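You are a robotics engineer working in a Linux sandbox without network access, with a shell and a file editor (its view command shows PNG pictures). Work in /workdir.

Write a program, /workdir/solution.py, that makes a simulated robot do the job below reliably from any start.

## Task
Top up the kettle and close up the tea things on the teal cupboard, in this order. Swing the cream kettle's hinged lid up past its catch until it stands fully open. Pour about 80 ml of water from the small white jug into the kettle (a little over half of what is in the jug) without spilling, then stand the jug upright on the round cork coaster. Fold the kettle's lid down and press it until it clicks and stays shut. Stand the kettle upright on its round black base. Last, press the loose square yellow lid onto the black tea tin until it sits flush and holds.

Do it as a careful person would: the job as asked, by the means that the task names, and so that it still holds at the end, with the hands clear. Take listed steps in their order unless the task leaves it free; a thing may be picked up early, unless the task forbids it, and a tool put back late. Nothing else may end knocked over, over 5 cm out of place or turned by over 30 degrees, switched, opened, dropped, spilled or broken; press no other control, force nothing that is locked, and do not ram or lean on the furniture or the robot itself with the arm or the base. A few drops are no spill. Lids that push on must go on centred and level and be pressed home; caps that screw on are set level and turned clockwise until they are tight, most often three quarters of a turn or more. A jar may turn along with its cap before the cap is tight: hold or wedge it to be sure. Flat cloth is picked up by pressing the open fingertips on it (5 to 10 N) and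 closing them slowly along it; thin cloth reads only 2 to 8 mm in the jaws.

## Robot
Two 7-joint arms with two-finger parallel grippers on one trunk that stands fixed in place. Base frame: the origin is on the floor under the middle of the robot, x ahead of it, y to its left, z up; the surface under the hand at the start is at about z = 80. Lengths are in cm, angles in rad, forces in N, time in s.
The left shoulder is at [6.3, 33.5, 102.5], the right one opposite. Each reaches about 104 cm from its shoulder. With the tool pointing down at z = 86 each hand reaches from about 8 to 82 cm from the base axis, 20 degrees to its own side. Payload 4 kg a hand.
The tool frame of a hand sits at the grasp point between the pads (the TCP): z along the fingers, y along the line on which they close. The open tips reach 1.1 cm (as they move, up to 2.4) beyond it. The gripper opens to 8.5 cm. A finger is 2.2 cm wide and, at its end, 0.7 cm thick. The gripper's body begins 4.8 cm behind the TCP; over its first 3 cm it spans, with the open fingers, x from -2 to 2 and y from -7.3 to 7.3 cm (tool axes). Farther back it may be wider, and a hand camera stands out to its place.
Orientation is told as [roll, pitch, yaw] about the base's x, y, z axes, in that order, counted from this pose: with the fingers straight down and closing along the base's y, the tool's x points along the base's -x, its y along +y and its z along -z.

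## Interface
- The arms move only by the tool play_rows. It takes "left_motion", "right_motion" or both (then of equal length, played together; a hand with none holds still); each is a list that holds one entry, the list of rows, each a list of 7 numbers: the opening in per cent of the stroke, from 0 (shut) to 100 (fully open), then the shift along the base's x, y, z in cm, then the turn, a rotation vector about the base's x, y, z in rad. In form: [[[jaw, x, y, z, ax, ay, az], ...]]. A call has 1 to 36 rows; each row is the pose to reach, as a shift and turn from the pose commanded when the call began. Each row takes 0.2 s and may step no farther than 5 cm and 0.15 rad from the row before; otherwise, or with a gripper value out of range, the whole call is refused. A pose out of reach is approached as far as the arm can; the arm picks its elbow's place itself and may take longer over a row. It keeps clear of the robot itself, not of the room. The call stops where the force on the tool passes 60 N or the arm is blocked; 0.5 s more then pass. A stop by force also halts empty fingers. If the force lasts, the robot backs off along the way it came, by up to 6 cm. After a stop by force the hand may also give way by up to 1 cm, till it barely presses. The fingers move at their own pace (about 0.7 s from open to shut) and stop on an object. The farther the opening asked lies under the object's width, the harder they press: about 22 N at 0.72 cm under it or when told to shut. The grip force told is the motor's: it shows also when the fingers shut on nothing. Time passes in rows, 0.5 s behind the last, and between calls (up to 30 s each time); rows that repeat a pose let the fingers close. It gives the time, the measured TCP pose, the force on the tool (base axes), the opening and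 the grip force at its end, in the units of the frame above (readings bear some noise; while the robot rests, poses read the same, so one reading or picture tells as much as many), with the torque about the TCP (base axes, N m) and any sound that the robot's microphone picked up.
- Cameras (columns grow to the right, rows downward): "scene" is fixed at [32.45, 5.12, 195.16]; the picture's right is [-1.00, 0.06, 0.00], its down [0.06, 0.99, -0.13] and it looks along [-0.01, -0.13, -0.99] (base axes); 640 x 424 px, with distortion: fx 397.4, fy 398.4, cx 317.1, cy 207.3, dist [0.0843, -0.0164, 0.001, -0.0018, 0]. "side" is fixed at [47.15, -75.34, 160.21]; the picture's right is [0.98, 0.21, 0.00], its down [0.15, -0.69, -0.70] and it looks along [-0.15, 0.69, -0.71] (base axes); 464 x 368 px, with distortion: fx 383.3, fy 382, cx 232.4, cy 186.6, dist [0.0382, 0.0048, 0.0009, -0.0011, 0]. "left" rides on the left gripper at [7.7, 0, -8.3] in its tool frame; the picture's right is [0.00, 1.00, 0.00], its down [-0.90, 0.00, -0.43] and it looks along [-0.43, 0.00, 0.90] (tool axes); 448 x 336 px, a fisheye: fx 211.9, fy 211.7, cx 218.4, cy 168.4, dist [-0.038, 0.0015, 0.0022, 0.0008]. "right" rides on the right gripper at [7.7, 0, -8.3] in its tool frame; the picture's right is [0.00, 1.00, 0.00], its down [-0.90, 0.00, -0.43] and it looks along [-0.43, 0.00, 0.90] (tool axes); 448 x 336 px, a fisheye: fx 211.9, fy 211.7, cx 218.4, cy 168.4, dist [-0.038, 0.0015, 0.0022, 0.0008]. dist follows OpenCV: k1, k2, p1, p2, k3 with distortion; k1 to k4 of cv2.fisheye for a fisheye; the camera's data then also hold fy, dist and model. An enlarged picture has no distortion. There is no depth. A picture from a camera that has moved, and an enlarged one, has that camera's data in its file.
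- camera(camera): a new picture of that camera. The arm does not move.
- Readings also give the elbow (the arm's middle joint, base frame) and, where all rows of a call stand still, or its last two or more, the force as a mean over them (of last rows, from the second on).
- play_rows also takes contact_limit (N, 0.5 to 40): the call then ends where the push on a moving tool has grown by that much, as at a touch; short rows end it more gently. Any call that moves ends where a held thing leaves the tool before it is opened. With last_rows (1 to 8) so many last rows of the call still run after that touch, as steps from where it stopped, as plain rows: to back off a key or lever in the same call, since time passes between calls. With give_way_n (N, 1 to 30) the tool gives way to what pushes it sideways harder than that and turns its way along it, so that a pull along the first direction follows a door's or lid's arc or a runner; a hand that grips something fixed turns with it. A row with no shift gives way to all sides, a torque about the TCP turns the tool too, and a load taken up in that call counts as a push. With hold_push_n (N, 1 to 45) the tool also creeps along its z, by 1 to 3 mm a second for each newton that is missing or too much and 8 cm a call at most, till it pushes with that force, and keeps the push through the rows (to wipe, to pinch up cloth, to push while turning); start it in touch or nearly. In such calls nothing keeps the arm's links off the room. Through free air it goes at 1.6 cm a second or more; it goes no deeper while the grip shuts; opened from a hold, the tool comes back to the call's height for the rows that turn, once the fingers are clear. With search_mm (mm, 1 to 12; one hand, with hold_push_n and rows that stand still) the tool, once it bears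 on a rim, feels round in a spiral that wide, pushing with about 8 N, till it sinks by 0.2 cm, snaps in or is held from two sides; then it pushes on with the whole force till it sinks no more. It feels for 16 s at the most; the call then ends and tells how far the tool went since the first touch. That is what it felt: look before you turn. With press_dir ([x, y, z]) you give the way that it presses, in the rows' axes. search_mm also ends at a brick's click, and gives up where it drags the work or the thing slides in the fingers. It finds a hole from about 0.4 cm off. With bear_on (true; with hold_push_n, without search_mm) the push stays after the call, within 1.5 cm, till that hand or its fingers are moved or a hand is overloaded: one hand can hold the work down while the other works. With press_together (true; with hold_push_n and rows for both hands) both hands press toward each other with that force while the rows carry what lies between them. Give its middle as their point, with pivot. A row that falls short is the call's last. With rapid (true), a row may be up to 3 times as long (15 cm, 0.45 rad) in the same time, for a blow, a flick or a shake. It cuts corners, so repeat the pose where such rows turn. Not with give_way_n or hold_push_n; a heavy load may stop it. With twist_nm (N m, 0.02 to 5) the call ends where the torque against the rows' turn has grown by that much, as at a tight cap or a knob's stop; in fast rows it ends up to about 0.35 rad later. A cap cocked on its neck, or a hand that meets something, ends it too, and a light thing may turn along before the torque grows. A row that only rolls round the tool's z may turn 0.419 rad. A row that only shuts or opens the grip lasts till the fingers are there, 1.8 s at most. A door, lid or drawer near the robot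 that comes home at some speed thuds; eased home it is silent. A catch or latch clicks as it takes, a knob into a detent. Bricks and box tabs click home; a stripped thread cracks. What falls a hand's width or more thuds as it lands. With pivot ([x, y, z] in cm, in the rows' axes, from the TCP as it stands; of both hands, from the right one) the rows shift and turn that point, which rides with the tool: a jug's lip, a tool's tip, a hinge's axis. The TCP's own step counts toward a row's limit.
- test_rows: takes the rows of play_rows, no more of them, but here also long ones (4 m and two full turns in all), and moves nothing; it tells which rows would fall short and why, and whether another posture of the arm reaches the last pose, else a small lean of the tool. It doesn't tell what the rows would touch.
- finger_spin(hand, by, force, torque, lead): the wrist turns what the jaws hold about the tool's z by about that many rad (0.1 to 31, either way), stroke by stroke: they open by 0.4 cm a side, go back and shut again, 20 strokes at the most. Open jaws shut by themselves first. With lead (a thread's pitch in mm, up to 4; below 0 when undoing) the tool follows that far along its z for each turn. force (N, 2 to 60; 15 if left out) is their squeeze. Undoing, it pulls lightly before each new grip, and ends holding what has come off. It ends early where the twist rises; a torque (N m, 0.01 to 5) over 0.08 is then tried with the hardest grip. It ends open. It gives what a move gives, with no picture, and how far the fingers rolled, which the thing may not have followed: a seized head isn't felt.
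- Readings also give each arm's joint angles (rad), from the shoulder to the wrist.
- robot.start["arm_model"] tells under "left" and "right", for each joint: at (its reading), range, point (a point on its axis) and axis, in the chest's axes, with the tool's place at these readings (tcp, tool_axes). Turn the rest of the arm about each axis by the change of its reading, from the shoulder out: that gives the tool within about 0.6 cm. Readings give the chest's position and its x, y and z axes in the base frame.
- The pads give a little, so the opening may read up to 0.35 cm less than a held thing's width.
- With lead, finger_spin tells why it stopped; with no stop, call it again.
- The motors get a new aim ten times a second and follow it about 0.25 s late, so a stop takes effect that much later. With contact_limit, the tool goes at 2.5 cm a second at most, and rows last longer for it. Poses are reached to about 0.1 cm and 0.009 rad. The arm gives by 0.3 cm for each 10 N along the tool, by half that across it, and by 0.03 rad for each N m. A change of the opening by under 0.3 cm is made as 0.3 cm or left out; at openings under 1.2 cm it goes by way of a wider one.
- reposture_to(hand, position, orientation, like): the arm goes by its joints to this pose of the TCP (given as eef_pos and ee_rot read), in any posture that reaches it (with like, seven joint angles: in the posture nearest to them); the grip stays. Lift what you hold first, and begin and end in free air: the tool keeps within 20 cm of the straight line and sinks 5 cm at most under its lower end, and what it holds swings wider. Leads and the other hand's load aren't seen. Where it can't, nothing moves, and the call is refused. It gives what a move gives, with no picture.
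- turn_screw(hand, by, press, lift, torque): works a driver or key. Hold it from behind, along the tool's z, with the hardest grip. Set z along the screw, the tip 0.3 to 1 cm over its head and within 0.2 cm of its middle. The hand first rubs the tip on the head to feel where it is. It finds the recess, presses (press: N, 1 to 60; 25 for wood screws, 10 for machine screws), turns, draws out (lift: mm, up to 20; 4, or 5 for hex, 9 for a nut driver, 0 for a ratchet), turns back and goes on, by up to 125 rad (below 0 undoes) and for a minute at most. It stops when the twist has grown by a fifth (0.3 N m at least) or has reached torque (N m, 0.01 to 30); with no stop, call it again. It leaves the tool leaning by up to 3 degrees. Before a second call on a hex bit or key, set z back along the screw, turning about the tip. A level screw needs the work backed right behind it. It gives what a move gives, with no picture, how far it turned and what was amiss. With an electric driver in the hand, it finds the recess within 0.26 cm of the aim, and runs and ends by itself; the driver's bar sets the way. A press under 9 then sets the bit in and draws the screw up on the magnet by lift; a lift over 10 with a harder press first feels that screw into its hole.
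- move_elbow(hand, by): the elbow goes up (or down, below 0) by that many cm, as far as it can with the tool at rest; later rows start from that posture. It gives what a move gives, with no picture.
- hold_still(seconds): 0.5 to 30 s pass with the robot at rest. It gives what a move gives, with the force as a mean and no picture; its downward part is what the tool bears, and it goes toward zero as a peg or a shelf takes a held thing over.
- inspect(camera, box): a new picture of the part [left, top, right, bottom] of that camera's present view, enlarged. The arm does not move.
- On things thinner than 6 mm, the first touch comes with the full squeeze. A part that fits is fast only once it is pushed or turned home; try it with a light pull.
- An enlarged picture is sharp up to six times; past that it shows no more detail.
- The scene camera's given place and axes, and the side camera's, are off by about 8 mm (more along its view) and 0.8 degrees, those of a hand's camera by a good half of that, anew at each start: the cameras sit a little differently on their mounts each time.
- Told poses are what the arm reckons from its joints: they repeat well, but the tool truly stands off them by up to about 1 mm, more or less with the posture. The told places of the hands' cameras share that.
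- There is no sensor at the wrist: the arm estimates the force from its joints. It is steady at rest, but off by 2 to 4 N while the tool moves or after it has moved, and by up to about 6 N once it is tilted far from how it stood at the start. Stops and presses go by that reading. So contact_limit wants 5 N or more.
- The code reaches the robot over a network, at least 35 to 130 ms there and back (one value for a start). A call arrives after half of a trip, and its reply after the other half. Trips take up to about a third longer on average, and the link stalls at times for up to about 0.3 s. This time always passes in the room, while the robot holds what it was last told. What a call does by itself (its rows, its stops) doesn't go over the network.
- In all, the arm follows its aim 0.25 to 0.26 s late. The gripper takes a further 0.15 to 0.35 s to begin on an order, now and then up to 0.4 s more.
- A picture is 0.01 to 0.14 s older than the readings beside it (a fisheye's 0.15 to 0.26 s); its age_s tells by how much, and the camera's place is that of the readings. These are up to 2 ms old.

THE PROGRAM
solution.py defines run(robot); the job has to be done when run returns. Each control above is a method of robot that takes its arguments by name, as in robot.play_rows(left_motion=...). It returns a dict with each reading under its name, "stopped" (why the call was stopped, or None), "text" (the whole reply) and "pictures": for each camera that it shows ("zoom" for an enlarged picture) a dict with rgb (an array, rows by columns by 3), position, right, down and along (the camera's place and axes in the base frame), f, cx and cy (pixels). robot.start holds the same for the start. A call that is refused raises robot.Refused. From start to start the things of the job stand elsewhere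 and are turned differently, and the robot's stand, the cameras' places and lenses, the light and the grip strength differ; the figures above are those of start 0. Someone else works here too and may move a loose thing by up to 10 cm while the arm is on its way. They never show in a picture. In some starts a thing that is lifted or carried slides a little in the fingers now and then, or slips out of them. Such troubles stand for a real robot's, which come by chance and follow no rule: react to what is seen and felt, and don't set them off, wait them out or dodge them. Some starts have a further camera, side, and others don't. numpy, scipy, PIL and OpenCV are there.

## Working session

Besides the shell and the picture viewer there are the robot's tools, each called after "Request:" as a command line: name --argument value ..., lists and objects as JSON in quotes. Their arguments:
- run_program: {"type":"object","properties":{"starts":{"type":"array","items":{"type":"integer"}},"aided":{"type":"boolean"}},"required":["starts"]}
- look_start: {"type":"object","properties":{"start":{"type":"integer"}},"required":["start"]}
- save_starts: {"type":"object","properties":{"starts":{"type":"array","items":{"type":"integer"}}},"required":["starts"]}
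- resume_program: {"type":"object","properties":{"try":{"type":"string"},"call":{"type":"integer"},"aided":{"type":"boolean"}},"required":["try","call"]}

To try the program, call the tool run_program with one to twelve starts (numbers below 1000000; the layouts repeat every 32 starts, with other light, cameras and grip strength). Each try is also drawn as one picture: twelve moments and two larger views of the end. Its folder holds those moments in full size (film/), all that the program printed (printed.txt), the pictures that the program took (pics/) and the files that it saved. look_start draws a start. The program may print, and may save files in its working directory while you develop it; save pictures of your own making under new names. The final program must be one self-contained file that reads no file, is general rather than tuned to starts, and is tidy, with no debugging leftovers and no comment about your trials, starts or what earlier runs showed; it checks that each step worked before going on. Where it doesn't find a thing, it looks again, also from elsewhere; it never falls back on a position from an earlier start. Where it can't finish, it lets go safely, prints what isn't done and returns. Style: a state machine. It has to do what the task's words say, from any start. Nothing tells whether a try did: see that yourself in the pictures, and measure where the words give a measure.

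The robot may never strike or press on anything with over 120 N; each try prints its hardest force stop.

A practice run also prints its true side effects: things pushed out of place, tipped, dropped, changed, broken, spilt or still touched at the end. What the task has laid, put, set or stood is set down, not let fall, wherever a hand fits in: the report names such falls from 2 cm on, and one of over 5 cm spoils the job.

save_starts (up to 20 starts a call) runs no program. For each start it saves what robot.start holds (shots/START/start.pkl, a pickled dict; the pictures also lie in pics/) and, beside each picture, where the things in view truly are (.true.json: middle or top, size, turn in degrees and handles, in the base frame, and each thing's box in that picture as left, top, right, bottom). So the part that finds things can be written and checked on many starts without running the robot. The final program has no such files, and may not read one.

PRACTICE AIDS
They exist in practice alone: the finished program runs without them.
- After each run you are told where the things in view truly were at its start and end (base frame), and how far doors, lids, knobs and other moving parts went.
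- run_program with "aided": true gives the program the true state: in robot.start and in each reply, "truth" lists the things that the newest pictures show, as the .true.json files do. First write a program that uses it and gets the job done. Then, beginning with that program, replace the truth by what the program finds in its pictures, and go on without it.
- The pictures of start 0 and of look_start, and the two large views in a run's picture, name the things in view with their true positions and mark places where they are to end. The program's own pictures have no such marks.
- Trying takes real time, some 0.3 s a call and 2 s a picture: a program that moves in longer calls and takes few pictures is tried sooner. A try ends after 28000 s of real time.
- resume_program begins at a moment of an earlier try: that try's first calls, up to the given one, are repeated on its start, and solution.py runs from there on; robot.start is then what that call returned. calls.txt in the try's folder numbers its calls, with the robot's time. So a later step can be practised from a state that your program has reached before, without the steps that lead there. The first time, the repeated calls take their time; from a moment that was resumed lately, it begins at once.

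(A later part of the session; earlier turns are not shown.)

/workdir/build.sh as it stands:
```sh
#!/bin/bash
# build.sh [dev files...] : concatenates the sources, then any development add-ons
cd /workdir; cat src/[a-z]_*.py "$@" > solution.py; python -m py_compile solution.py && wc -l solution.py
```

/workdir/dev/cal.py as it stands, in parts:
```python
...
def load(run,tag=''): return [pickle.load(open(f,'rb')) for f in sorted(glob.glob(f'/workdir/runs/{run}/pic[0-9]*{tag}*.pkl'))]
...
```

```bash
cd /workdir && cat src/h_job.py dev/aided.py dev/run_aided.py
```

```text
# ----------------------------------------------------------------------------- the job

POUR_ML = 80.0


class Job:
    """The states of the job. Each does its step, checks it and gives the name of the state that follows."""

    def __init__(self, robot):
        chest = np.array(robot.start["chest position"])
        self.world = World()
        self.planner = Planner(self.world, {hand: Arm(robot.start["arm_model"][hand], chest) for hand in SIDES})
        self.controls = Controls(robot, self.planner)
        self.choices = Choices(self.world, self.planner)
        self.eyes = Eyes(self.world, self.planner, self.controls)
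        self.hand = self.held = self.hold = self.taken_from = None
        self.first_fill, self.poured = None, 0.0

    # ------------------------------------------------------------------------- shared moves

    def park(self):
        self.controls.park(self.hand)
        self.hand = None

    def study(self, name, slants=FROM_ABOVE):
        """Measure a thing closely, with the hand that is at work if it can get a view."""
        if self.hand:
            try:
                self.eyes.study(name, self.hand, slants)
                return
            except Trouble:
                self.park()
        self.hand = self.eyes.study(name, None, slants)

    def reach(self, route, name, opening):
        """Go to the start of a route, look at the thing from there and give the route's poses as they then fit."""
        self.hand = route.hand
        self.controls.openings[route.hand] = opening
        expected = self.world.poses[name]
        self.controls.move(route.hand, route.way, BRISK, rest=1)
        seen = self.eyes.confirm(name, route.hand)
        distance, angle = apart(expected, seen)
        if distance > 1.5 or angle > 0.2:
            raise Trouble(f"the {name} is no longer where it was")
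        return seen @ inverse(expected) @ np.array(route.poses)

    def seize(self, poses, widths, what):
        """Go in along the poses and shut the fingers on something of the expected width."""
        self.controls.move(self.hand, poses[:1], GENTLE)
        if self.controls.move(self.hand, poses[1:], GENTLE, rest=1, contact_limit=9):
            raise Trouble(f"the hand met something on its way to the {what}")
        if not widths[0] < self.controls.grip(self.hand, 0) < widths[1]:
            raise Trouble(f"the fingers did not close on the {what}")

    def let_go(self, opening, distance):
        self.controls.grip(self.hand, opening)
        self.held = None
        self.controls.move(self.hand, [backed(self.controls.pose(self.hand), distance)], GENTLE, slack=4)

    def take(self, name, route, widths):
        """Pick a thing up and find out how it lies in the hand."""
        poses = self.reach(route, name, HANDLE_OPENING if name == "kettle" else 8.5)
        self.seize(poses[:2], widths, name)
        self.held, self.taken_from = name, self.world.poses[name]
        self.hold = self.first_hold = route.detail[1]
        self.controls.move(self.hand, poses[2:], GENTLE, rest=3)
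        self.check_hold()

    def check_hold(self):
        """See how the held thing lies in the fingers now."""
        hold = self.eyes.hold_on(self.held, self.hand, self.hold)
        if apart(hold, self.first_hold)[0] > 1.0:
            raise Trouble(f"the {self.held} has slid in the fingers")
        self.hold = hold

    def put(self, stands, onto=None):
        """Carry the held thing to one of the stands, set it down there and let go."""
        name, hand = self.held, self.hand
        route = insist(lambda: self.choices.puts(name, hand, self.hold, stands, [onto] if onto else [], tight=0.2),
                            f"set the {name} down")
        self.controls.move(hand, route.way, STEADY, rest=3)
        stand = route.detail
        if onto == "tin":
            expected = self.world.poses[onto]
            stand = self.eyes.confirm(onto, hand) @ inverse(expected) @ stand
            if apart(stand, route.detail)[0] > 1.5:
                raise Trouble(f"the {onto} is no longer where it was")
        self.check_hold()
        if name == "kettle":
            rock = rocking(stand, self.hold)[::-1]
            self.controls.move(hand, [shift(z=0.8) @ rock[0]], GENTLE)
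            self.controls.move(hand, rock[:-1], CREEP, rest=2)
            self.controls.move(hand, [shift(z=-0.2) @ rock[-1]], (0.12, 0.01), contact_limit=9)
            print("   down: F", self.controls.force(hand), apart(self.controls.pose(hand), rock[-1]))
        else:
            self.controls.move(hand, [shift(z=0.8) @ stand @ self.hold], GENTLE, rest=1)
            self.controls.move(hand, [shift(z=-0.15) @ stand @ self.hold], CREEP, rest=1)
        self.world.poses[name] = stand
        self.let_go(HANDLE_OPENING if name == "kettle" else 8.5, 6 if name != "jug" else STAND_OFF)

    def press(self, point, force, name):
        """Press down on a point with the shut fingers."""
        route = insist(lambda: self.choices.either_hand(press_options(point), 0, touch=name, tight=0.2), "press")
        self.hand = route.hand
        self.controls.openings[route.hand] = 0
        self.controls.move(route.hand, route.way, BRISK)
        self.controls.move(route.hand, [shift(z=0.3) @ route.poses[1]], GENTLE)
        self.controls.wait(route.hand, 15, hold_push_n=force, press_dir=[0, 0, -1])
        self.controls.move(route.hand, [shift(z=2) @ route.poses[0]], GENTLE, slack=4)

    # ------------------------------------------------------------------------- states

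    def survey(self):
        self.eyes.survey()
        self.study("kettle")
        self.park()
        return "arrange_kettle"

    def arrange_kettle(self):
        if self.choices.kettle_serves(tight=1.0):
            return "open_lid"
        take, put = insist(lambda: self.choices.kettle_move(tight=1.0), "bring the kettle within reach")
        self.take("kettle", take, (1.9, 2.8))
        self.put([(put.detail, 0)])
        self.study("kettle")
        self.park()
        return "open_lid"

    def open_lid(self):
        route = insist(lambda: self.choices.swings(True, tight=0.3), "swing the lid")
        poses = self.reach(route, "kettle", KNOB_OPENING)
        self.seize(poses[:2], (1.9, 2.8), "knob")
        self.world.kettle_open = True
        self.controls.move(self.hand, poses[2:-1], GENTLE, rest=2)
        self.let_go(KNOB_OPENING, 5)
        self.study("kettle")
        self.park()
        return "arrange_jug"

    def arrange_jug(self):
        self.study("jug")
        self.study("coaster")
        self.park()
        if self.choices.pouring_take(tight=0.8):
            return "take_jug"
        take, put = insist(lambda: self.choices.jug_move(tight=0.8), "turn the jug for pouring")
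        self.take("jug", take, (5.6, 6.7))
        self.put([(put.detail, 0)])
        self.study("jug")
        self.park()
        return "take_jug"

    def take_jug(self):
        self.take("jug", insist(lambda: self.choices.pouring_take(tight=0.4), "take the jug"), (6.4, 7.6))
        return "pour"

    def pour(self):
        hand = self.hand
        route = insist(lambda: self.choices.pours(hand, self.hold, tight=0.3, tries=16), "bring the jug over the kettle")
        mouth, height = route.detail
        self.controls.move(hand, route.way, STEADY, rest=3)
        self.check_hold()
        self.first_fill = 150.0
        tilt = tilt_that_keeps(self.first_fill - POUR_ML)
        onset = tilt_that_keeps(self.first_fill) - 0.1

        def swing(first, last, pace, rest):
            poses = [pouring_jug(mouth, angle, height) @ self.hold for angle in np.linspace(first, last, 12)]
            self.controls.move(hand, poses, pace, rest)

        swing(0, onset, GENTLE, 0)
        swing(onset, tilt, (0.5, 0.015), 10)
        swing(tilt, 0, GENTLE, 8)
        self.check_hold()
        return "set_jug"

    def set_jug(self):
        stands = self.choices.stands_on("coaster")
        if self.choices.puts("jug", self.hand, self.hold, stands, ["coaster"], tries=20):
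            self.put(stands, "coaster")
        else:
            self.put([(self.taken_from, 0)])
        self.study("jug")
        self.park()
        return "centre_jug"

    def centre_jug(self):
        if apart(self.world.poses["jug"], self.world.poses["coaster"] @ shift(z=COASTER_TOP))[0] < 1.3:
            return "close_lid"
        stands = self.choices.stands_on("coaster")
        take, _ = insist(lambda: self.choices.transfers("jug", stands, ["coaster"]), "move the jug to the coaster")
        self.take("jug", take, (5.6, 6.7))
        return "set_jug"

    def close_lid(self):
        route = insist(lambda: self.choices.swings(False, tight=0.3), "swing the lid")
        poses = self.reach(route, "kettle", KNOB_OPENING)
        self.seize(poses[:2], (1.9, 2.8), "knob")
        self.world.kettle_open = False
        clicks = self.controls.clicks
        self.controls.move(self.hand, poses[2:-1], GENTLE, rest=2)
        self.controls.wait(self.hand, 10, hold_push_n=15, press_dir=[0, 0, -1])
        self.let_go(KNOB_OPENING, 5)
        self.study("kettle")
        return "move_kettle"

    def move_kettle(self):
        self.study("base")
        self.park()
        stands = self.choices.stands_on("base")
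        take, _ = insist(lambda: self.choices.transfers("kettle", stands, ["base"], tight=0.3), "carry the kettle")
        self.take("kettle", take, (1.9, 2.8))
        self.put(stands, "base")
        self.study("kettle", ASLANT)
        self.eyes.confirm("base", self.hand)
        self.park()
        print("   seat", pp(self.world.poses["kettle"]), pp(self.world.poses["base"]))
        if np.linalg.norm(self.world.poses["kettle"][:2, 3] - self.world.poses["base"][:2, 3]) > 0.7:
            raise Trouble("the kettle does not sit in its base")
        return "set_lid"

    def set_lid(self):
        self.study("lid")
        self.study("tin")
        self.park()
        stands = self.choices.stands_on("tin")
        take, _ = insist(lambda: self.choices.transfers("lid", stands, ["tin"], tight=0.2), "carry the yellow lid")
        self.take("lid", take, (7.8, 8.35))
        self.put(stands, "tin")
        self.eyes.confirm("lid", self.hand)
        print("   lid", pp(self.world.poses["lid"]), pp(self.world.poses["tin"]))
        self.park()
        return "press_lid"

    def press_lid(self):
        self.press(apply(self.world.poses["lid"], (0, 0, 1.8)), 35, ["lid", "tin"])
        self.study("lid", ASLANT)
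        self.park()
        return "done"

    def recover(self):
        """Set down what is held, let go and draw back."""
        if self.hand is None:
            return
        hand = self.hand
        if self.held and self.controls.gap(hand) > 1.0:
            stand = self.taken_from
            route = insist(lambda: self.choices.puts(self.held, hand, self.hold, [(stand, 0)], tight=-1), "set it down")
            if apart(self.controls.pose(hand), route.poses[0])[0] > 1.5:
                self.controls.move(hand, route.way, STEADY)
            self.controls.move(hand, route.poses[1:-1], GENTLE, contact_limit=20 if self.held == "kettle" else 7)
        self.let_go(min(8.5, self.controls.gap(hand) + 2.5), 7)
        self.park()


RETRY = {"pour": "arrange_jug", "take_jug": "arrange_jug", "set_jug": "centre_jug", "press_lid": "set_lid"}


def run(robot):
    job, state = Job(robot), "survey"
    while state != "done":
        state = getattr(job, state)()
# development stand-in for the Eyes, working from the truth
import pickle, time, sys
np.set_printoptions(precision=2,suppress=True,linewidth=200)
def pp(P): return '(%.1f %.1f %.1f y%.0f t%.0f)'%(P[0,3],P[1,3],P[2,3],np.degrees(yaw_of(P)),np.degrees(tilt_of(P)))
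NAMES=dict(kettle=('kettle',(2.8,0,9.8)),jug=('milk jug',(1.8,0,5)),coaster=('coaster',(0,0,.3)),base=('kettle base',(0,0,1.13)),tin=('tea tin',(0,0,5.63)),lid=('lid',(0,0,.9)),timer=('kitchen timer',(0,0,1.7)),spoon=('teaspoon',(0,0,.7)),plug=('kettle plug',(0,0,0)))
def true_pose(T,name):
    n,c=NAMES[name]
    if name=='base' and 'electric kettle base' in T: return standing(*T['electric kettle base']['top'][:2])
    if n not in T: return None
    t=T[n]; P=shift(*t['centre'])@turn(z=np.radians(t['yaw']) if name not in('coaster','base','plug') else 0)
    if name=='kettle': P=P@turn(y=-np.radians(t['tilt']))
    return P@shift(*-np.array(c))
def fit_mount(views,tool,mount): return mount
class TruthEyes(Eyes):
    def __init__(s,world,planner,controls):
        super().__init__(world,planner,controls); s.c=controls; s.truth={t['name']:t for t in controls.robot.start['truth']}; s.n=0; s.carried=set(); s.off=OFFSET(s.truth)
        call=controls.call
        def spy(control,**a):
            r=call(control,**a)
            for t in r.get('truth') or []:
                o=s.truth.get(t['name']); s.truth[t['name']]=t
                if o and 'centre' in t and t['name'] in [v[0] for k,v in NAMES.items() if k!=s.job.held] and t['name'] not in s.carried and np.linalg.norm(np.subtract(o['centre'],t['centre']))>.8: print('     MOVED',t['name'],o['centre'],o.get('yaw'),t['centre'],t.get('yaw'),'t',s.c.readings['time_s'])
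                s.carried.discard(t['name'])
            if s.job.held: s.carried.add(NAMES[s.job.held][0])
            for l in r['text'].split('\n'):
                if control!='move_elbow' and not l.startswith(('left_','right_','chest','time_s','truth')) and 'joints allow' not in l and 'so far' not in l and control not in('camera','inspect') and l.strip(): print('     ~',l[:150])
            if control in('camera','inspect'): s.pic=(a['camera'],list(r['pictures'].values())[0])
            return r
        controls.call=spy
    def keep(s,tag,**more):
        cam,p=s.pic
        pickle.dump(dict(cam=cam,pic=p,tag=tag,tools={h:s.c.pose(h) for h in SIDES},gap={h:s.c.gap(h) for h in SIDES},joints=dict(s.planner.joints),truth=dict(s.truth),poses=dict(s.world.poses),open=s.world.kettle_open,state=s.job.state,**more),open('pic%03d_%s.pkl'%(s.n,tag),'wb')); s.n+=1
    def shot(s,cam,tag=None):
        s.c.call('camera',camera=cam)
        if tag: s.keep(tag)
    def picture(s,hand):
        v=super().picture(hand); s.keep('survey'); return v
    def calibrate(s,hand):
        for box in PAD_BOXES: s.enlarge(hand,box); s.keep('finger')
    def take_stock(s,views):
        s.shot('scene','scene'); o=s.off; s.world.wall=68.1+o[0]
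        s.world.poses.update(timer=standing(57+o[0],38+o[1]),spoon=standing(35+o[0],37+o[1]),plug=standing(68.3+o[0],-46+o[1],0,98))
        for n in NAMES:
            P=true_pose(s.truth,n)
            if P is not None and n!='plug': s.world.poses[n]=P
    def measure(s,name,view,guess,held=False):
        kind=sys._getframe(2).f_code.co_name; s.keep(('held' if held else kind)+'_'+name,guess=guess)
        P=true_pose(s.truth,name); c=NAMES[name][1]; d=apply(P,c)-apply(guess,c); a=np.degrees(yaw_of(inverse(guess)@P))
        if np.linalg.norm(d)>.25 or abs(a)>2: print('   held' if held else '   see',name,'off',d,'yaw %.0f'%a,'tilt',s.truth.get(NAMES[name][0],{}).get('tilt'),'t',s.c.readings['time_s'])
        return P
def OFFSET(T):
    for n,p in(('lid',(46,27)),('kitchen timer',(57,38)),('teaspoon',(35,37)),('kettle plug',(66.8,-46))):
        if n in T: return np.array(T[n]['centre'][:2])-p
    return np.zeros(2)
Eyes=TruthEyes
def run(robot):
    job, state = Job(robot), "survey"; job.eyes.job=job; fails=Counter(); log=[]
    while state != "done":
        job.state=state; log.append('%s@%.0f'%(state,job.controls.readings['time_s']))
        try: state = getattr(job, state)()
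        except Trouble as e:
            print('TROUBLE in',state,job.controls.readings['time_s'],e); fails[state]+=1
            try: job.recover()
            except Trouble as e: print('RECOVERY FAILED',e); break
            if fails[state]>2: break
            job.eyes.survey(); state=RETRY.get(state,state)
    job.eyes.shot('scene'); open('log.txt','w').write(' '.join(log)); print(state,{n:pp(true_pose(job.eyes.truth,n)) for n in('kettle','base','jug','coaster','lid','tin')},job.eyes.truth['lid']['tilt'],job.eyes.truth['kettle lid']['now'])
```

```bash
cd /workdir && cat dev/fit.py dev/lib.py dev/show.py dev/meas.py dev/cal.py dev/plan_test.py; ls runs/020_start35; ls shots | head -50
```

```text
import sys; sys.path.insert(0,'/workdir/dev')
from meas import *
from scipy.ndimage import map_coordinates, gaussian_filter1d
def sample(img,uv): return map_coordinates(img,[uv[...,1],uv[...,0]],order=1,mode='constant',cval=np.nan)
def find_edges(img,uv,n,reach):
    s=np.arange(-reach-2,reach+2.01,.5); t=np.stack([-n[:,1],n[:,0]],-1)
    pr=np.mean([sample(img,uv[:,None]+s[:,None]*n[:,None]+k*t[:,None]) for k in(-1.5,0,1.5)],0)
    g=np.nan_to_num(-gaussian_filter1d(pr,1.6,axis=1,order=1)*2)[:,3:-3]; s=s[3:-3]
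    i=np.clip(g.argmax(1),1,len(s)-2); r=np.arange(len(g)); a,b,c=g[r,i-1],g[r,i],g[r,i+1]
    ok=(b>=a)&(b>=c)&(b>0); off=s[i]+.25*(a-c)/np.where(ok,a+c-2*b-1e-9,1)
    return off,np.where(ok,b,0)
def seg(a,b,n,out):
    P=np.linspace(a,b,n); return P,np.tile(np.array(out,float),(n,1))
def pads():
    S=[]
    for s in(-1,1):
        S+=[seg((1.1,s*4.475,-2.4),(1.1,s*4.475,.4),20,(0,-s,0)),seg((1.1,s*4.985,-2.4),(1.1,s*4.985,-.2),20,(0,s,0)),seg((1.1,s*4.55,-2.57),(1.1,s*4.9,-2.57),6,(0,0,-1))]
    return np.vstack([a for a,b in S]),np.vstack([b for a,b in S])
def padcal(Ls,x0=np.zeros(6),draw=None):
    P,N=pads(); x=x0.copy(); h=Ls[0]['cam']
    W=[(l['pose'][h][0]+P@l['pose'][h][1].T,N@l['pose'][h][1].T) for l in Ls]
    G=[np.log(cv2.cvtColor(l['pic']['rgb'],cv2.COLOR_RGB2GRAY).astype(np.float32)+10) for l in Ls]
    sh=[]
    for l,(X,M),g,side in zip(Ls,W,G,(-1,1)):
        c=corr(l,x); m=P[:,1]*side>0; best=[]
        gb=cv2.GaussianBlur(g,(0,0),1.5); d=np.stack(np.meshgrid(np.arange(-90,91,2.),np.arange(-90,91,2.)),-1).reshape(-1,1,2)
        sc=np.nan_to_num(np.clip(sample(gb,c.proj(X[m]-.09*M[m])+d)-sample(gb,c.proj(X[m]+.09*M[m])+d),-.3,.3)); w=np.where(abs(N[m][:,2])>0,2,1)
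        k=(sc*w).sum(1).argmax(); sh.append((m,c.proj(X[m])+d[k]))
    x=least_squares(lambda x:np.r_[np.concatenate([(corr(l,x).proj(X[m])-t).ravel() for l,(X,M),(m,t) in zip(Ls,W,sh)])*.1,x[:3]/.5,x[3:]/.008],x).x
    for reach in(7,4,2):
        O=[]
        for l,(X,M),g,(m,_) in zip(Ls,W,G,sh):
            c=corr(l,x); uv=c.proj(X[m]); T=np.cross(M[m],l['pose'][h][1][:,0]); t=c.proj(X[m]+.01*T)-uv; n=np.stack([t[:,1],-t[:,0]],-1); n/=np.linalg.norm(n,axis=1,keepdims=True)
            n*=np.sign(((c.proj(X[m]+.01*M[m])-uv)*n).sum(1))[:,None]
            off,st=find_edges(g,uv,n,reach); k=st>.02; O.append((l,X[m][k],(uv+off[:,None]*n)[k],n[k]))
        f=lambda x:np.r_[np.concatenate([((corr(l,x).proj(X)-e)*n).sum(1) for l,X,e,n in O])/.5,x[:3]/.5,x[3:]/.008]
        o=least_squares(f,x,loss='soft_l1'); x=o.x
    return x,np.median(abs(o.fun[:-6]))*.5,len(o.fun)-6
if __name__=='__main__':
    for run in('004_start25','005_start25'):
        x,e,n=padcal(load(run,'finger')); print(x[:3],np.rad2deg(x[3:]),e,n); np.save(f'runs/{run}/xp.npy',x)
import numpy as np, time, pickle, cv2, os
from scipy.spatial.transform import Rotation as Rot
np.set_printoptions(precision=3,suppress=True,linewidth=200)
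R0=np.diag([-1.,1.,-1.])
def rv(v): return Rot.from_rotvec(np.asarray(v,float)).as_matrix()
def logr(R): return Rot.from_matrix(R).as_rotvec()
def Rz(a): return rv([0,0,a])
def Ry(a): return rv([0,a,0])
def Rx(a): return rv([a,0,0])
def A(*a): return np.array(a,float)
def unit(v): return np.asarray(v,float)/np.linalg.norm(v)
D=np.deg2rad
CAM_P=A(7.7,0,-8.3)
class Cam:
    def __init__(s,p):
        s.p=np.array(p['position'],float); s.R=np.array([p['right'],p['down'],p['along']],float).T
        u,_,vt=np.linalg.svd(s.R); s.R=u@vt
        s.f=np.array([p['f'],p.get('fy',p['f'])]); s.c=np.array([p['cx'],p['cy']]); s.dist=p.get('dist'); s.model=p.get('model'); s.rgb=p.get('rgb')
    def proj(s,X):
        q=(np.asarray(X,float)-s.p)@s.R
        if s.model=='fisheye':
            r=np.hypot(q[...,0],q[...,1])+1e-12; t=np.arctan2(r,q[...,2]); k=s.dist; t2=t*t
            n=q[...,:2]*(t*(1+t2*(k[0]+t2*(k[1]+t2*(k[2]+t2*k[3]))))/r)[...,None]
        else:
            n=q[...,:2]/q[...,2:]
            if s.dist is not None:
                k=s.dist; x,y=n[...,0],n[...,1]; r2=x*x+y*y; g=1+r2*(k[0]+r2*(k[1]+r2*k[4]))
                n=np.stack([x*g+2*k[2]*x*y+k[3]*(r2+2*x*x),y*g+k[2]*(r2+2*y*y)+2*k[3]*x*y],-1)
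        return n*s.f+s.c
    def ray(s,uv):
        n=(np.asarray(uv,float)-s.c)/s.f
        if s.model=='fisheye':
            d=np.linalg.norm(n,axis=-1)+1e-12; t=d.copy(); k=s.dist
            for _ in range(10):
                t2=t*t; t=d/(1+t2*(k[0]+t2*(k[1]+t2*(k[2]+t2*k[3]))))
            q=np.concatenate([n*(np.sin(t)/d)[...,None],np.cos(t)[...,None]],-1)
        else:
            if s.dist is not None:
                n=cv2.undistortPoints(n.reshape(-1,1,2),np.eye(3),np.array(s.dist)).reshape(n.shape)
            q=np.concatenate([n,np.ones(n.shape[:-1]+(1,))],-1); q/=np.linalg.norm(q,axis=-1,keepdims=True)
        return q@s.R.T
    def hit(s,uv,z):
        d=s.ray(uv); return s.p+d*((z-s.p[2])/d[...,2])[...,None]
class Bot:
    def __init__(s,robot):
        s.r=robot; s.last=dict(robot.start); s.truth={}; s.take(robot.start); s.n=0
        s.cmd={h:s.pose(h) for h in('left','right')}; s.jaw={h:min(100,s.last[h+'_finger_gap']/0.085) for h in s.cmd}
        s.lens={}; s.log=[]
        for h in s.cmd:
            if h in robot.start.get('pictures',{}): s.lens[h]=robot.start['pictures'][h]
    def take(s,r):
        s.last.update(r)
        for t in r.get('truth') or []: s.truth[t['name']]=t
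        return r
    def pose(s,h): return np.array(s.last[h+'_eef_pos']),Rot.from_euler('xyz',s.last[h+'_ee_rot']).as_matrix()@R0
    def path(s,h,way,speed=20,wspeed=0.7,jaw=None,settle=0,say=False,**kw):
        if jaw is not None: s.jaw[h]=jaw
        P=[]; p,R=s.cmd[h]
        for p1,R1 in way:
            p1=np.array(p1,float); w=logr(R1@R.T)
            n=max(1,int(np.ceil(max(np.linalg.norm(p1-p)/min(4.9,speed*.2),np.linalg.norm(w)/min(.147,wspeed*.2))-1e-6)))
            P+=[(p+(p1-p)*k/n,rv(w*k/n)@R) for k in range(1,n+1)]; p,R=p1,R1
        P+=[P[-1]]*settle
        while P:
            p0,Rr=s.cmd[h]; n=min(len(P),36)
            for k in range(n):
                if np.linalg.norm(logr(P[k][1]@Rr.T))>3.0: n=k; break
            rows=[[float(s.jaw[h]),*map(float,p-p0),*map(float,logr(R@Rr.T))] for p,R in P[:n]]
            r=s.take(s.r.play_rows(**{h+'_motion':[rows]},**kw))
            s.cmd[h]=P[n-1]; P=P[n:]
            extra=[l for l in r['text'].split('\n') if not l.startswith(('left_','right_','chest','time_s')) and 'joints allow' not in l and 'so far' not in l]
            if extra: print('   note:',extra)
            if r['stopped'] or np.linalg.norm(s.pose(h)[0]-s.cmd[h][0])>1.0 or 'hold_push_n' in kw or 'give_way_n' in kw:
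                print('   stop',r['stopped'],'at',s.pose(h)[0],'aim',s.cmd[h][0]); s.cmd[h]=s.pose(h); break
        if say: s.say(h)
        return r
    def go(s,h,p=None,R=None,**kw):
        return s.path(h,[(s.cmd[h][0] if p is None else p,s.cmd[h][1] if R is None else R)],**kw)
    def by(s,h,d,**kw): return s.go(h,s.cmd[h][0]+np.array(d,float),**kw)
    def grip(s,h,jaw,**kw): return s.go(h,jaw=jaw,**kw)
    def repost(s,h,p,R,like=None):
        kw={} if like is None else {'like':[float(a) for a in like]}
        r=s.take(s.r.reposture_to(hand=h,position=[float(a) for a in p],orientation=[float(a) for a in Rot.from_matrix(R@R0).as_euler('xyz')],**kw)); s.cmd[h]=(np.array(p,float),R); return r
    def hold(s,t=0.5): return s.take(s.r.hold_still(seconds=t))
    def say(s,h,tag=''):
        L=s.last; print(tag,h,'t',L['time_s'],'p',L[h+'_eef_pos'],'r',L[h+'_ee_rot'],'F',L[h+'_wrist_force'],'M',L[h+'_moment'],'gap',L[h+'_finger_gap'],'gf',L[h+'_gripper_force'],'q',L[h+'_joint angles'],flush=True)
    def keep(s,name,pic,tag):
        s.log.append(dict(cam=name,pic=pic,tag=tag,pose={h:s.pose(h) for h in s.cmd},gap={h:s.last[h+'_finger_gap'] for h in s.cmd},truth=dict(s.truth)))
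        if tag: pickle.dump(s.log[-1],open(f'pic{len(s.log)-1:03d}_{tag}.pkl','wb'))
    def cam(s,name,tag=''):
        p=s.take(s.r.camera(camera=name))['pictures'][name]; s.keep(name,p,tag); s.lens[name]=p; return Cam(p)
    def insp(s,name,box,tag=''):
        p=s.take(s.r.inspect(camera=name,box=[int(round(b)) for b in box]))['pictures']['zoom']; s.keep(name,p,tag); return Cam(p)
    def now(s,name):
        if name not in s.lens: s.cam(name)
        c=Cam(s.lens[name])
        if name in s.cmd:
            p,R=s.pose(name); a=unit([-.43,0,.9]); c.p=p+R@CAM_P; c.R=R@np.array([[0,1,0],np.cross(a,[0,1,0]),a]).T
        return c
    def zoom(s,name,X,rad,tag=''):
        c=s.now(name); X=np.array(X,float); d=unit(X-c.p); u=unit(np.cross(d,c.R[:,1])); v=np.cross(d,u)
        a=np.linspace(0,2*np.pi,16)[:,None]; uv=c.proj(X+rad*(np.cos(a)*u+np.sin(a)*v)); H,W=c.rgb.shape[:2]
        lo=np.clip(uv.min(0),0,[W-8,H-8]); hi=np.clip(uv.max(0),lo+8,[W,H])
        return s.insp(name,[*lo,*hi],tag)
def view(X,R,dist,off=0.0):
    """TCP position that puts X at dist in front of the hand camera, off rad from its axis away from the fingers"""
    t=0.445-off; a=A(-np.sin(t),0,np.cos(t)); return np.array(X,float)-R@(CAM_P+a*dist)
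def down(yaw=0,lean=0,az=0):
    """tool turned by yaw, its wrist leaning by lean toward azimuth az"""
    return rv(lean*A(-np.sin(az),np.cos(az),0))@Rz(yaw)@R0
import sys,pickle,glob,cv2,numpy as np
def show(files,out,n=4,size=400,gain=1.0):
    ims=[]
    for f in files:
        L=pickle.load(open(f,'rb')); im=L['pic']['rgb'][...,::-1]
        s=size/max(im.shape[:2]); im=cv2.resize(im,None,fx=s,fy=s,interpolation=cv2.INTER_AREA)
        im=(255*(im/255.)**(1/gain)).astype(np.uint8)
        im=cv2.copyMakeBorder(im,0,size-im.shape[0],0,size-im.shape[1],0); cv2.putText(im,f.split('/')[-1][3:-4],(3,14),0,.5,(0,0,255),1); ims.append(im)
    while len(ims)%n: ims.append(np.zeros_like(ims[0]))
    cv2.imwrite(out,np.vstack([np.hstack(ims[k:k+n]) for k in range(0,len(ims),n)]))
if __name__=='__main__':
    show([f for p in sys.argv[3:] for f in sorted(glob.glob(p))],'/workdir/v/a.png',int(sys.argv[1]),int(sys.argv[2]))
import sys; sys.path.insert(0,'/workdir/dev')
from cal import *
def plane(c,O,U,V,ur,vr,res=0.03,step=1,gain=1):
    u=np.arange(ur[0],ur[1],res); v=np.arange(vr[1],vr[0],-res); UU,VV=np.meshgrid(u,v)
    P=np.array(O,float)+UU[...,None]*np.array(U,float)+VV[...,None]*np.array(V,float); uv=c.proj(P).astype(np.float32)
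    im=cv2.remap(c.rgb,uv[...,0],uv[...,1],cv2.INTER_CUBIC)[...,::-1]; im=(255*(im/255.)**(1/gain)).astype(np.uint8).copy(); ov=im.copy()
    for a in np.arange(np.ceil(ur[0]/step)*step,ur[1],step):
        x=int(round((a-ur[0])/res)); cv2.line(ov,(x,0),(x,im.shape[0]),(0,0,255) if a==0 else (0,255,255),1); cv2.putText(im,'%g'%a,(x+2,12),0,.4,(0,0,255),1);cv2.putText(ov,'%g'%a,(x+2,12),0,.4,(0,0,255),1)
    for a in np.arange(np.ceil(vr[0]/step)*step,vr[1],step):
        y=int(round((vr[1]-a)/res)); cv2.line(ov,(0,y),(im.shape[1],y),(0,0,255) if a==0 else (0,255,255),1); cv2.putText(im,'%g'%a,(2,y-2),0,.4,(0,0,255),1);cv2.putText(ov,'%g'%a,(2,y-2),0,.4,(0,0,255),1)
    return cv2.addWeighted(im,.65,ov,.35,0)
def sheet(ims,out,n=None):
    n=n or len(ims); ims=list(ims)
    H=max(i.shape[0] for i in ims); W=max(i.shape[1] for i in ims)
    if n==len(ims): cv2.imwrite(out,np.hstack([cv2.copyMakeBorder(i,0,H-i.shape[0],0,4,0) for i in ims])); return
    ims=[cv2.copyMakeBorder(i,0,H-i.shape[0],0,W-i.shape[1],0) for i in ims]
    while len(ims)%n: ims.append(np.zeros_like(ims[0]))
    cv2.imwrite(out,np.vstack([np.hstack(ims[k:k+n]) for k in range(0,len(ims),n)]))
import sys,glob; sys.path.insert(0,'/workdir/dev')
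from lib import *
from scipy.optimize import least_squares
def load(run,tag=''): return [pickle.load(open(f,'rb')) for f in sorted(glob.glob(f'/workdir/runs/{run}/pic[0-9]*{tag}*.pkl'))]
def corr(L,x):
    c=Cam(L['pic']); c.p=c.p+c.R@x[:3]; c.R=c.R@rv(x[3:6]); return c
def rect(c,C,half,res,z):
    g=np.arange(-half,half+1e-6,res); X,Y=np.meshgrid(C[0]+g,C[1]+g); P=np.stack([X,Y,np.full_like(X,z)],-1)
    uv=c.proj(P).astype(np.float32); return cv2.remap(c.rgb,uv[...,0],uv[...,1],cv2.INTER_CUBIC),P
def calibrate(Ls,C,verbose=True):
    x=np.zeros(6)
    for it in range(3):
        ims=[rect(corr(L,x),C,6,.04,80.6) for L in Ls]; G=[cv2.GaussianBlur(cv2.cvtColor(i,cv2.COLOR_RGB2GRAY).astype(np.float32),(0,0),1) for i,_ in ims]
        obs=[]; pts=[(150+a,150+b) for a in(-55,0,55) for b in (-55,0,55)]; m=40 if it==0 else 10; w=22
        for k,g in enumerate(G):
            uv=[]
            for (u,v) in pts:
                s=cv2.matchTemplate(g[v-w-m:v+w+m+1,u-w-m:u+w+m+1],G[0][v-w:v+w+1,u-w:u+w+1],cv2.TM_CCOEFF_NORMED)
                j,i=np.unravel_index(s[1:-1,1:-1].argmax(),(2*m-1,2*m-1)); j+=1;i+=1
                dx=.5*(s[j,i-1]-s[j,i+1])/(s[j,i-1]+s[j,i+1]-2*s[j,i]); dy=.5*(s[j-1,i]-s[j+1,i])/(s[j-1,i]+s[j+1,i]-2*s[j,i])
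                uv.append(corr(Ls[k],x).proj(ims[k][1][v,u]+.04*A(i-m+dx,j-m+dy,0)))
            obs.append(np.array(uv))
        def res(x):
            P=np.array([corr(L,x).hit(o,80.6)[:,:2] for L,o in zip(Ls,obs)]); return (P-P.mean(0)).ravel()
        o=least_squares(res,x,loss='soft_l1',f_scale=.1); x=o.x
    r=o.fun.reshape(len(Ls),-1,2)
    if verbose: print('t',x[:3],'deg',np.rad2deg(x[3:]),'rms',r.std()); print(r.mean(1).T)
    return x
if __name__=='__main__':
    Ls=load(sys.argv[1],'coaster'); C=Ls[0]['truth']['coaster']['centre']
    x=calibrate(Ls,C)
    for sub in ([0,1,2,3,4],[4,5,6,7,8],[0,1,6,8],[0,1,6]): calibrate([Ls[i] for i in sub],C)
    for L in Ls:
        im,P=rect(corr(L,x),C,6,.04,80.6); m=(im[...,0].astype(int)>im[...,1]); print(P[m].mean(0)-C,np.sqrt(m.sum()*.0016/np.pi))
    for L in Ls[:3]:
        c=Cam(L['pic']); p,R=L['pose']['left']; print(R.T@(c.p-p),(R.T@c.R).ravel())
    np.save(f'runs/{sys.argv[1]}/x.npy',x)
import sys,time,pickle; sys.path.insert(0,'/workdir')
exec(''.join(open(f'/workdir/src/{n}.py').read() for n in('a_geometry','b_planner','c_options')))
from tab import truth
def setup(i):
    s=pickle.load(open(f'/workdir/shots/{i}/start.pkl','rb')); T=truth(i); w=World()
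    off={6:(0,0),7:(5,0),9:(5,-5),12:(15,0),13:(0,0),20:(0,5),29:(5,0)}.get(i) or (T['lid']['centre'][0]-46,T['lid']['centre'][1]-27)
    def P(n,o=0,k='centre'):
        y=np.radians(T[n]['yaw']); return standing(*T[n][k][:2],y)@shift(-o)
    w.poses=dict(kettle=P('kettle',2.8),jug=P('milk jug',1.8),coaster=P('coaster'),base=P('electric kettle base',0,'top'),tin=P('tea tin'),lid=standing(46+off[0],27+off[1]),timer=standing(57+off[0],38+off[1]),spoon=standing(35+off[0],37+off[1]),plug=standing(68.3+off[0],-46+off[1],0,98))
    w.wall=68.1+off[0]
    return w,Planner(w,{h:Arm(s['arm_model'][h],np.array(s['chest position'])) for h in SIDES})
def both(pl,opts,*a,**k):
    opts=list(opts); return sorted([r for h in SIDES for r in pl.routes(h,opts,*a,**k)],key=lambda r:r.cost)
def fmt(r): return '--' if not r else '%s%.1f(%d)'%(r[0].hand[0],r[0].cost,len(r))
if __name__=='__main__':
  for i in map(int,sys.argv[1:]) if len(sys.argv)>1 else range(32):
    t=time.time(); w,pl=setup(i); out=[]
    for h in SIDES:
        r=pl.routes(h,park_options(h),8.5)
        if r: pl.joints[h]=r[0].joints
        else: out.append('nopark')
    K=w.poses['kettle']
    out.append('open '+fmt(both(pl,swing_options(K,True),4.5,touch=['kettle'],tight=.3))); w.kettle_open=True
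    picks=both(pl,take_options([(w.poses['jug'],0)],JUG_SIDE_HOLDS,3),8.5,touch=['jug'],tight=.3); out.append('pick '+fmt(picks)); ok=None
    for p in picks:
        hold=p.detail[1]; L=Load('jug',inverse(hold))
        pour=pl.routes(p.hand,pour_options(K,hold),7.1,L,joints=p.joints)
        if not pour: continue
        C=w.poses['coaster']; put=pl.routes(p.hand,carry_options(hold,[C@shift(z=.6)@turn(z=a) for a in circle(24)],4),8.5,L,touch=['coaster'],joints=pour[0].joints)
        if put: ok='pour %s h%.1f put %s'%(fmt(pour),pour[0].detail[1],fmt(put)); break
    out.append(ok or 'NO-DIRECT')
    out.append('close '+fmt(both(pl,swing_options(K,False),4.5,touch=['kettle'],ignore=['jug'],tight=.3))); w.kettle_open=False; w.poses['jug']=w.poses['coaster']
    picks=both(pl,kettle_take_options(K),5,touch=['kettle'],tight=.2); out.append('ktake '+fmt(picks)); ok=None
    for p in picks:
        hold=p.detail[1]; B=w.poses['base']
        put=pl.routes(p.hand,kettle_put_options(hold,[B@shift(z=1.7)@turn(z=a) for a in circle(24)]),5,Load('kettle',inverse(hold)),touch=['base'],joints=p.joints)
        if put: ok='put '+fmt(put); break
    out.append(ok or 'NO-KPUT'); w.poses['kettle']=w.poses['base']
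    picks=both(pl,take_options([(w.poses['lid'],0)],LID_HOLDS,3),8.5,touch=['lid']); out.append('ltake '+fmt(picks)); ok=None
    for p in picks:
        hold=p.detail[1]; B=w.poses['tin']
        put=pl.routes(p.hand,carry_options(hold,[B@shift(z=10)@turn(z=a) for a in circle(4)],4),8.5,Load('lid',inverse(hold)),touch=['tin'],joints=p.joints,tight=.2)
        if put: ok='put '+fmt(put); break
    out.append(ok or 'NO-LPUT')
    print(i,' | '.join(out),'%.0fs'%(time.time()-t),flush=True)
calls.txt
film
film.png
log.txt
pic000_finger.pkl
pic001_finger.pkl
pic002_survey.pkl
pic003_survey.pkl
pic004_finger.pkl
pic005_finger.pkl
pic006_survey.pkl
pic007_survey.pkl
pic008_scene.pkl
pic009_study_kettle.pkl
pic010_reach_kettle.pkl
pic011_held_kettle.pkl
pic012_held_kettle.pkl
pic013_study_kettle.pkl
pic014_reach_kettle.pkl
pic015_study_kettle.pkl
pic016_study_jug.pkl
pic017_study_coaster.pkl
pic018_reach_jug.pkl
pic019_held_jug.pkl
pic020_held_jug.pkl
pic021_study_jug.pkl
pic022_reach_jug.pkl
pic023_held_jug.pkl
pic024_held_jug.pkl
pic025_held_jug.pkl
pic026_held_jug.pkl
pic027_study_jug.pkl
pic028_reach_kettle.pkl
pic029_study_kettle.pkl
pic030_study_base.pkl
pic031_reach_kettle.pkl
pic032_held_kettle.pkl
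pic033_held_kettle.pkl
pic034_study_kettle.pkl
pic035_move_kettle_base.pkl
pic036_survey.pkl
pic037_survey.pkl
pic038_survey.pkl
pic039_survey.pkl
pic040_scene.pkl
pic041_study_base.pkl
pic042_reach_kettle.pkl
pic043_survey.pkl
pic044_survey.pkl
pic045_survey.pkl
pic046_survey.pkl
pic047_scene.pkl
pic048_study_base.pkl
pic049_reach_kettle.pkl
pic050_held_kettle.pkl
pic051_held_kettle.pkl
pic052_study_kettle.pkl
pic053_move_kettle_base.pkl
pic054_study_lid.pkl
pic055_study_tin.pkl
pic056_reach_lid.pkl
pic057_held_lid.pkl
pic058_put_tin.pkl
pic059_held_lid.pkl
pic060_set_lid_lid.pkl
pic061_study_lid.pkl
pics
printed.txt
solution.py
0
1
10
11
12
13
14
15
16
17
18
19
2
20
21
22
23
24
25
26
27
28
29
3
30
31
4
5
6
7
8
9
```

```bash
cd /workdir && ./build.sh dev/aided.py dev/run_aided.py && cat runs/020_start41/printed.txt | head -50 && python -c "
import pickle
L=pickle.load(open('runs/020_start41/pic009_study_kettle.pkl','rb'))
for k,v in L['truth'].items(): print(v)
print({k:(v if k!='rgb' else v.shape) for k,v in L['pic'].items()})
"
```

```text
1160 solution.py
   held kettle off [0.51 0.2  0.02] yaw -0 tilt 27 t 73.1
   down: F [ 1.1  2.9 -1.3] (np.float64(0.07113986080204085), np.float64(0.014647211028727725))
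   held jug off [ 0.13  0.22 -0.4 ] yaw 3 tilt 6 t 260.9
   see jug off [-0.2   0.44  0.  ] yaw 6 tilt 0 t 273.6
     ~ heard: click
   held kettle off [ 0.1  -0.25 -0.02] yaw 0 tilt 31 t 338.1
   held kettle off [ 0.05 -0.35 -0.09] yaw -0 tilt 32 t 342.7
   down: F [-0.9 -3.7 -3.1] (np.float64(0.1526256797416038), np.float64(0.007157807386475109))
   seat (62.1 -46.8 81.6 y-90 t0) (62.1 -46.7 80.0 y0 t0)
   lid (62.5 1.8 89.9 y-19 t0) (62.5 1.8 80.0 y-19 t0)
     ~ heard: snap
done {'kettle': '(62.1 -46.8 81.6 y-90 t0)', 'base': '(62.1 -46.7 80.0 y0 t0)', 'jug': '(36.9 21.4 80.6 y126 t0)', 'coaster': '(36.9 20.9 80.0 y0 t0)', 'lid': '(62.5 1.8 89.8 y-19 t0)', 'tin': '(62.5 1.8 80.0 y-19 t0)'} 0 -0.0
{'name': 'kettle lid', 'centre': [64.3, -14.9, 99.9], 'handles': [[65.8, -14.1, 102.2]], 'moves': 'turns', 'axis': [0.44, -0.9, 0.0], 'pivot': [59.1, -17.4, 99.9], 'now': -0.0, 'shut_open': [0.0, 82.0]}
{'name': 'milk jug', 'centre': [41.4, 4.5, 85.0], 'size': [11.5, 7.5, 10.0], 'yaw': 107.0, 'tilt': 0, 'foot_top_z': [80.0, 90.0], 'handles': [[39.8, 9.6, 86.4]]}
{'name': 'kettle', 'centre': [61.8, -16.1, 89.8], 'size': [21.9, 15.6, 19.6], 'yaw': -154.0, 'tilt': 0, 'foot_top_z': [80.0, 99.6], 'handles': [[53.4, -20.2, 91.3]]}
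{'name': 'coaster', 'centre': [36.9, 20.9, 80.3], 'size': [10.0, 10.0, 0.6], 'yaw': -166.0, 'tilt': 0, 'foot_top_z': [80.0, 80.6]}
{'name': 'electric kettle base', 'top': [62.1, -46.7, 81.7], 'size': [2.0, 2.0], 'yaw': -33.0}
{'name': 'tea tin', 'centre': [62.5, 1.8, 85.6], 'size': [7.4, 7.4, 11.3], 'yaw': -19.0, 'tilt': 0, 'foot_top_z': [80.0, 91.3]}
{'name': 'lid', 'centre': [51.0, 22.0, 80.9], 'size': [8.2, 8.2, 1.8], 'yaw': 0.0, 'tilt': 0, 'foot_top_z': [80.0, 81.8]}
{'name': 'kettle switch', 'centre': [55.4, -8.5, 82.2], 'handles': [[55.0, -8.2, 82.6]], 'moves': 'turns', 'axis': [-0.56, -0.83, 0.0], 'pivot': [58.6, -10.7, 82.2], 'now': -0.0, 'shut_open': [0.0, 14.0]}
{'name': 'teaspoon', 'centre': [40.0, 32.0, 80.7], 'size': [14.0, 2.9, 1.4], 'yaw': 10.0, 'tilt': 0, 'foot_top_z': [80.0, 81.4], 'handles': [[38.1, 31.7, 80.7]]}
{'name': 'dial', 'centre': [62.0, 33.0, 84.8], 'moves': 'turns', 'axis': [0.0, 0.0, -1.0], 'pivot': [62.0, 33.0, 83.9], 'now': 0.0, 'shut_open': [0.0, 355.0]}
{'name': 'teapot', 'centre': [44.6, 70.0, 91.9], 'size': [25.3, 14.0, 11.9], 'yaw': 0.0, 'tilt': 0, 'foot_top_z': [86.0, 97.9], 'handles': [[56.7, 70.0, 92.8]]}
{'name': 'kitchen timer', 'centre': [62.0, 33.0, 81.7], 'size': [6.2, 6.2, 3.4], 'yaw': -90.0, 'tilt': 0, 'foot_top_z': [80.0, 83.4]}
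{'name': 'kettle plug', 'centre': [71.8, -51.0, 98.0], 'size': [3.6, 4.0, 4.3], 'yaw': -90.0, 'tilt': 90, 'foot_top_z': [96.0, 100.0]}
{'name': 'kettle base', 'centre': [62.1, -46.7, 81.1], 'size': [17.9, 17.9, 2.3], 'yaw': -123.0, 'tilt': 0, 'foot_top_z': [80.0, 82.3]}
{'position': array([ 62.17, -16.06, 126.02]), 'right': array([ 0.7053, -0.7089, -0.0019]), 'down': array([-0.6882, -0.6854,  0.2383]), 'along': array([-0.1702, -0.1667, -0.9712]), 'f': 260.1, 'cx': 224.9, 'cy': 340.4, 'age_s': 0.191, 'rgb': (448, 448, 3)}
```

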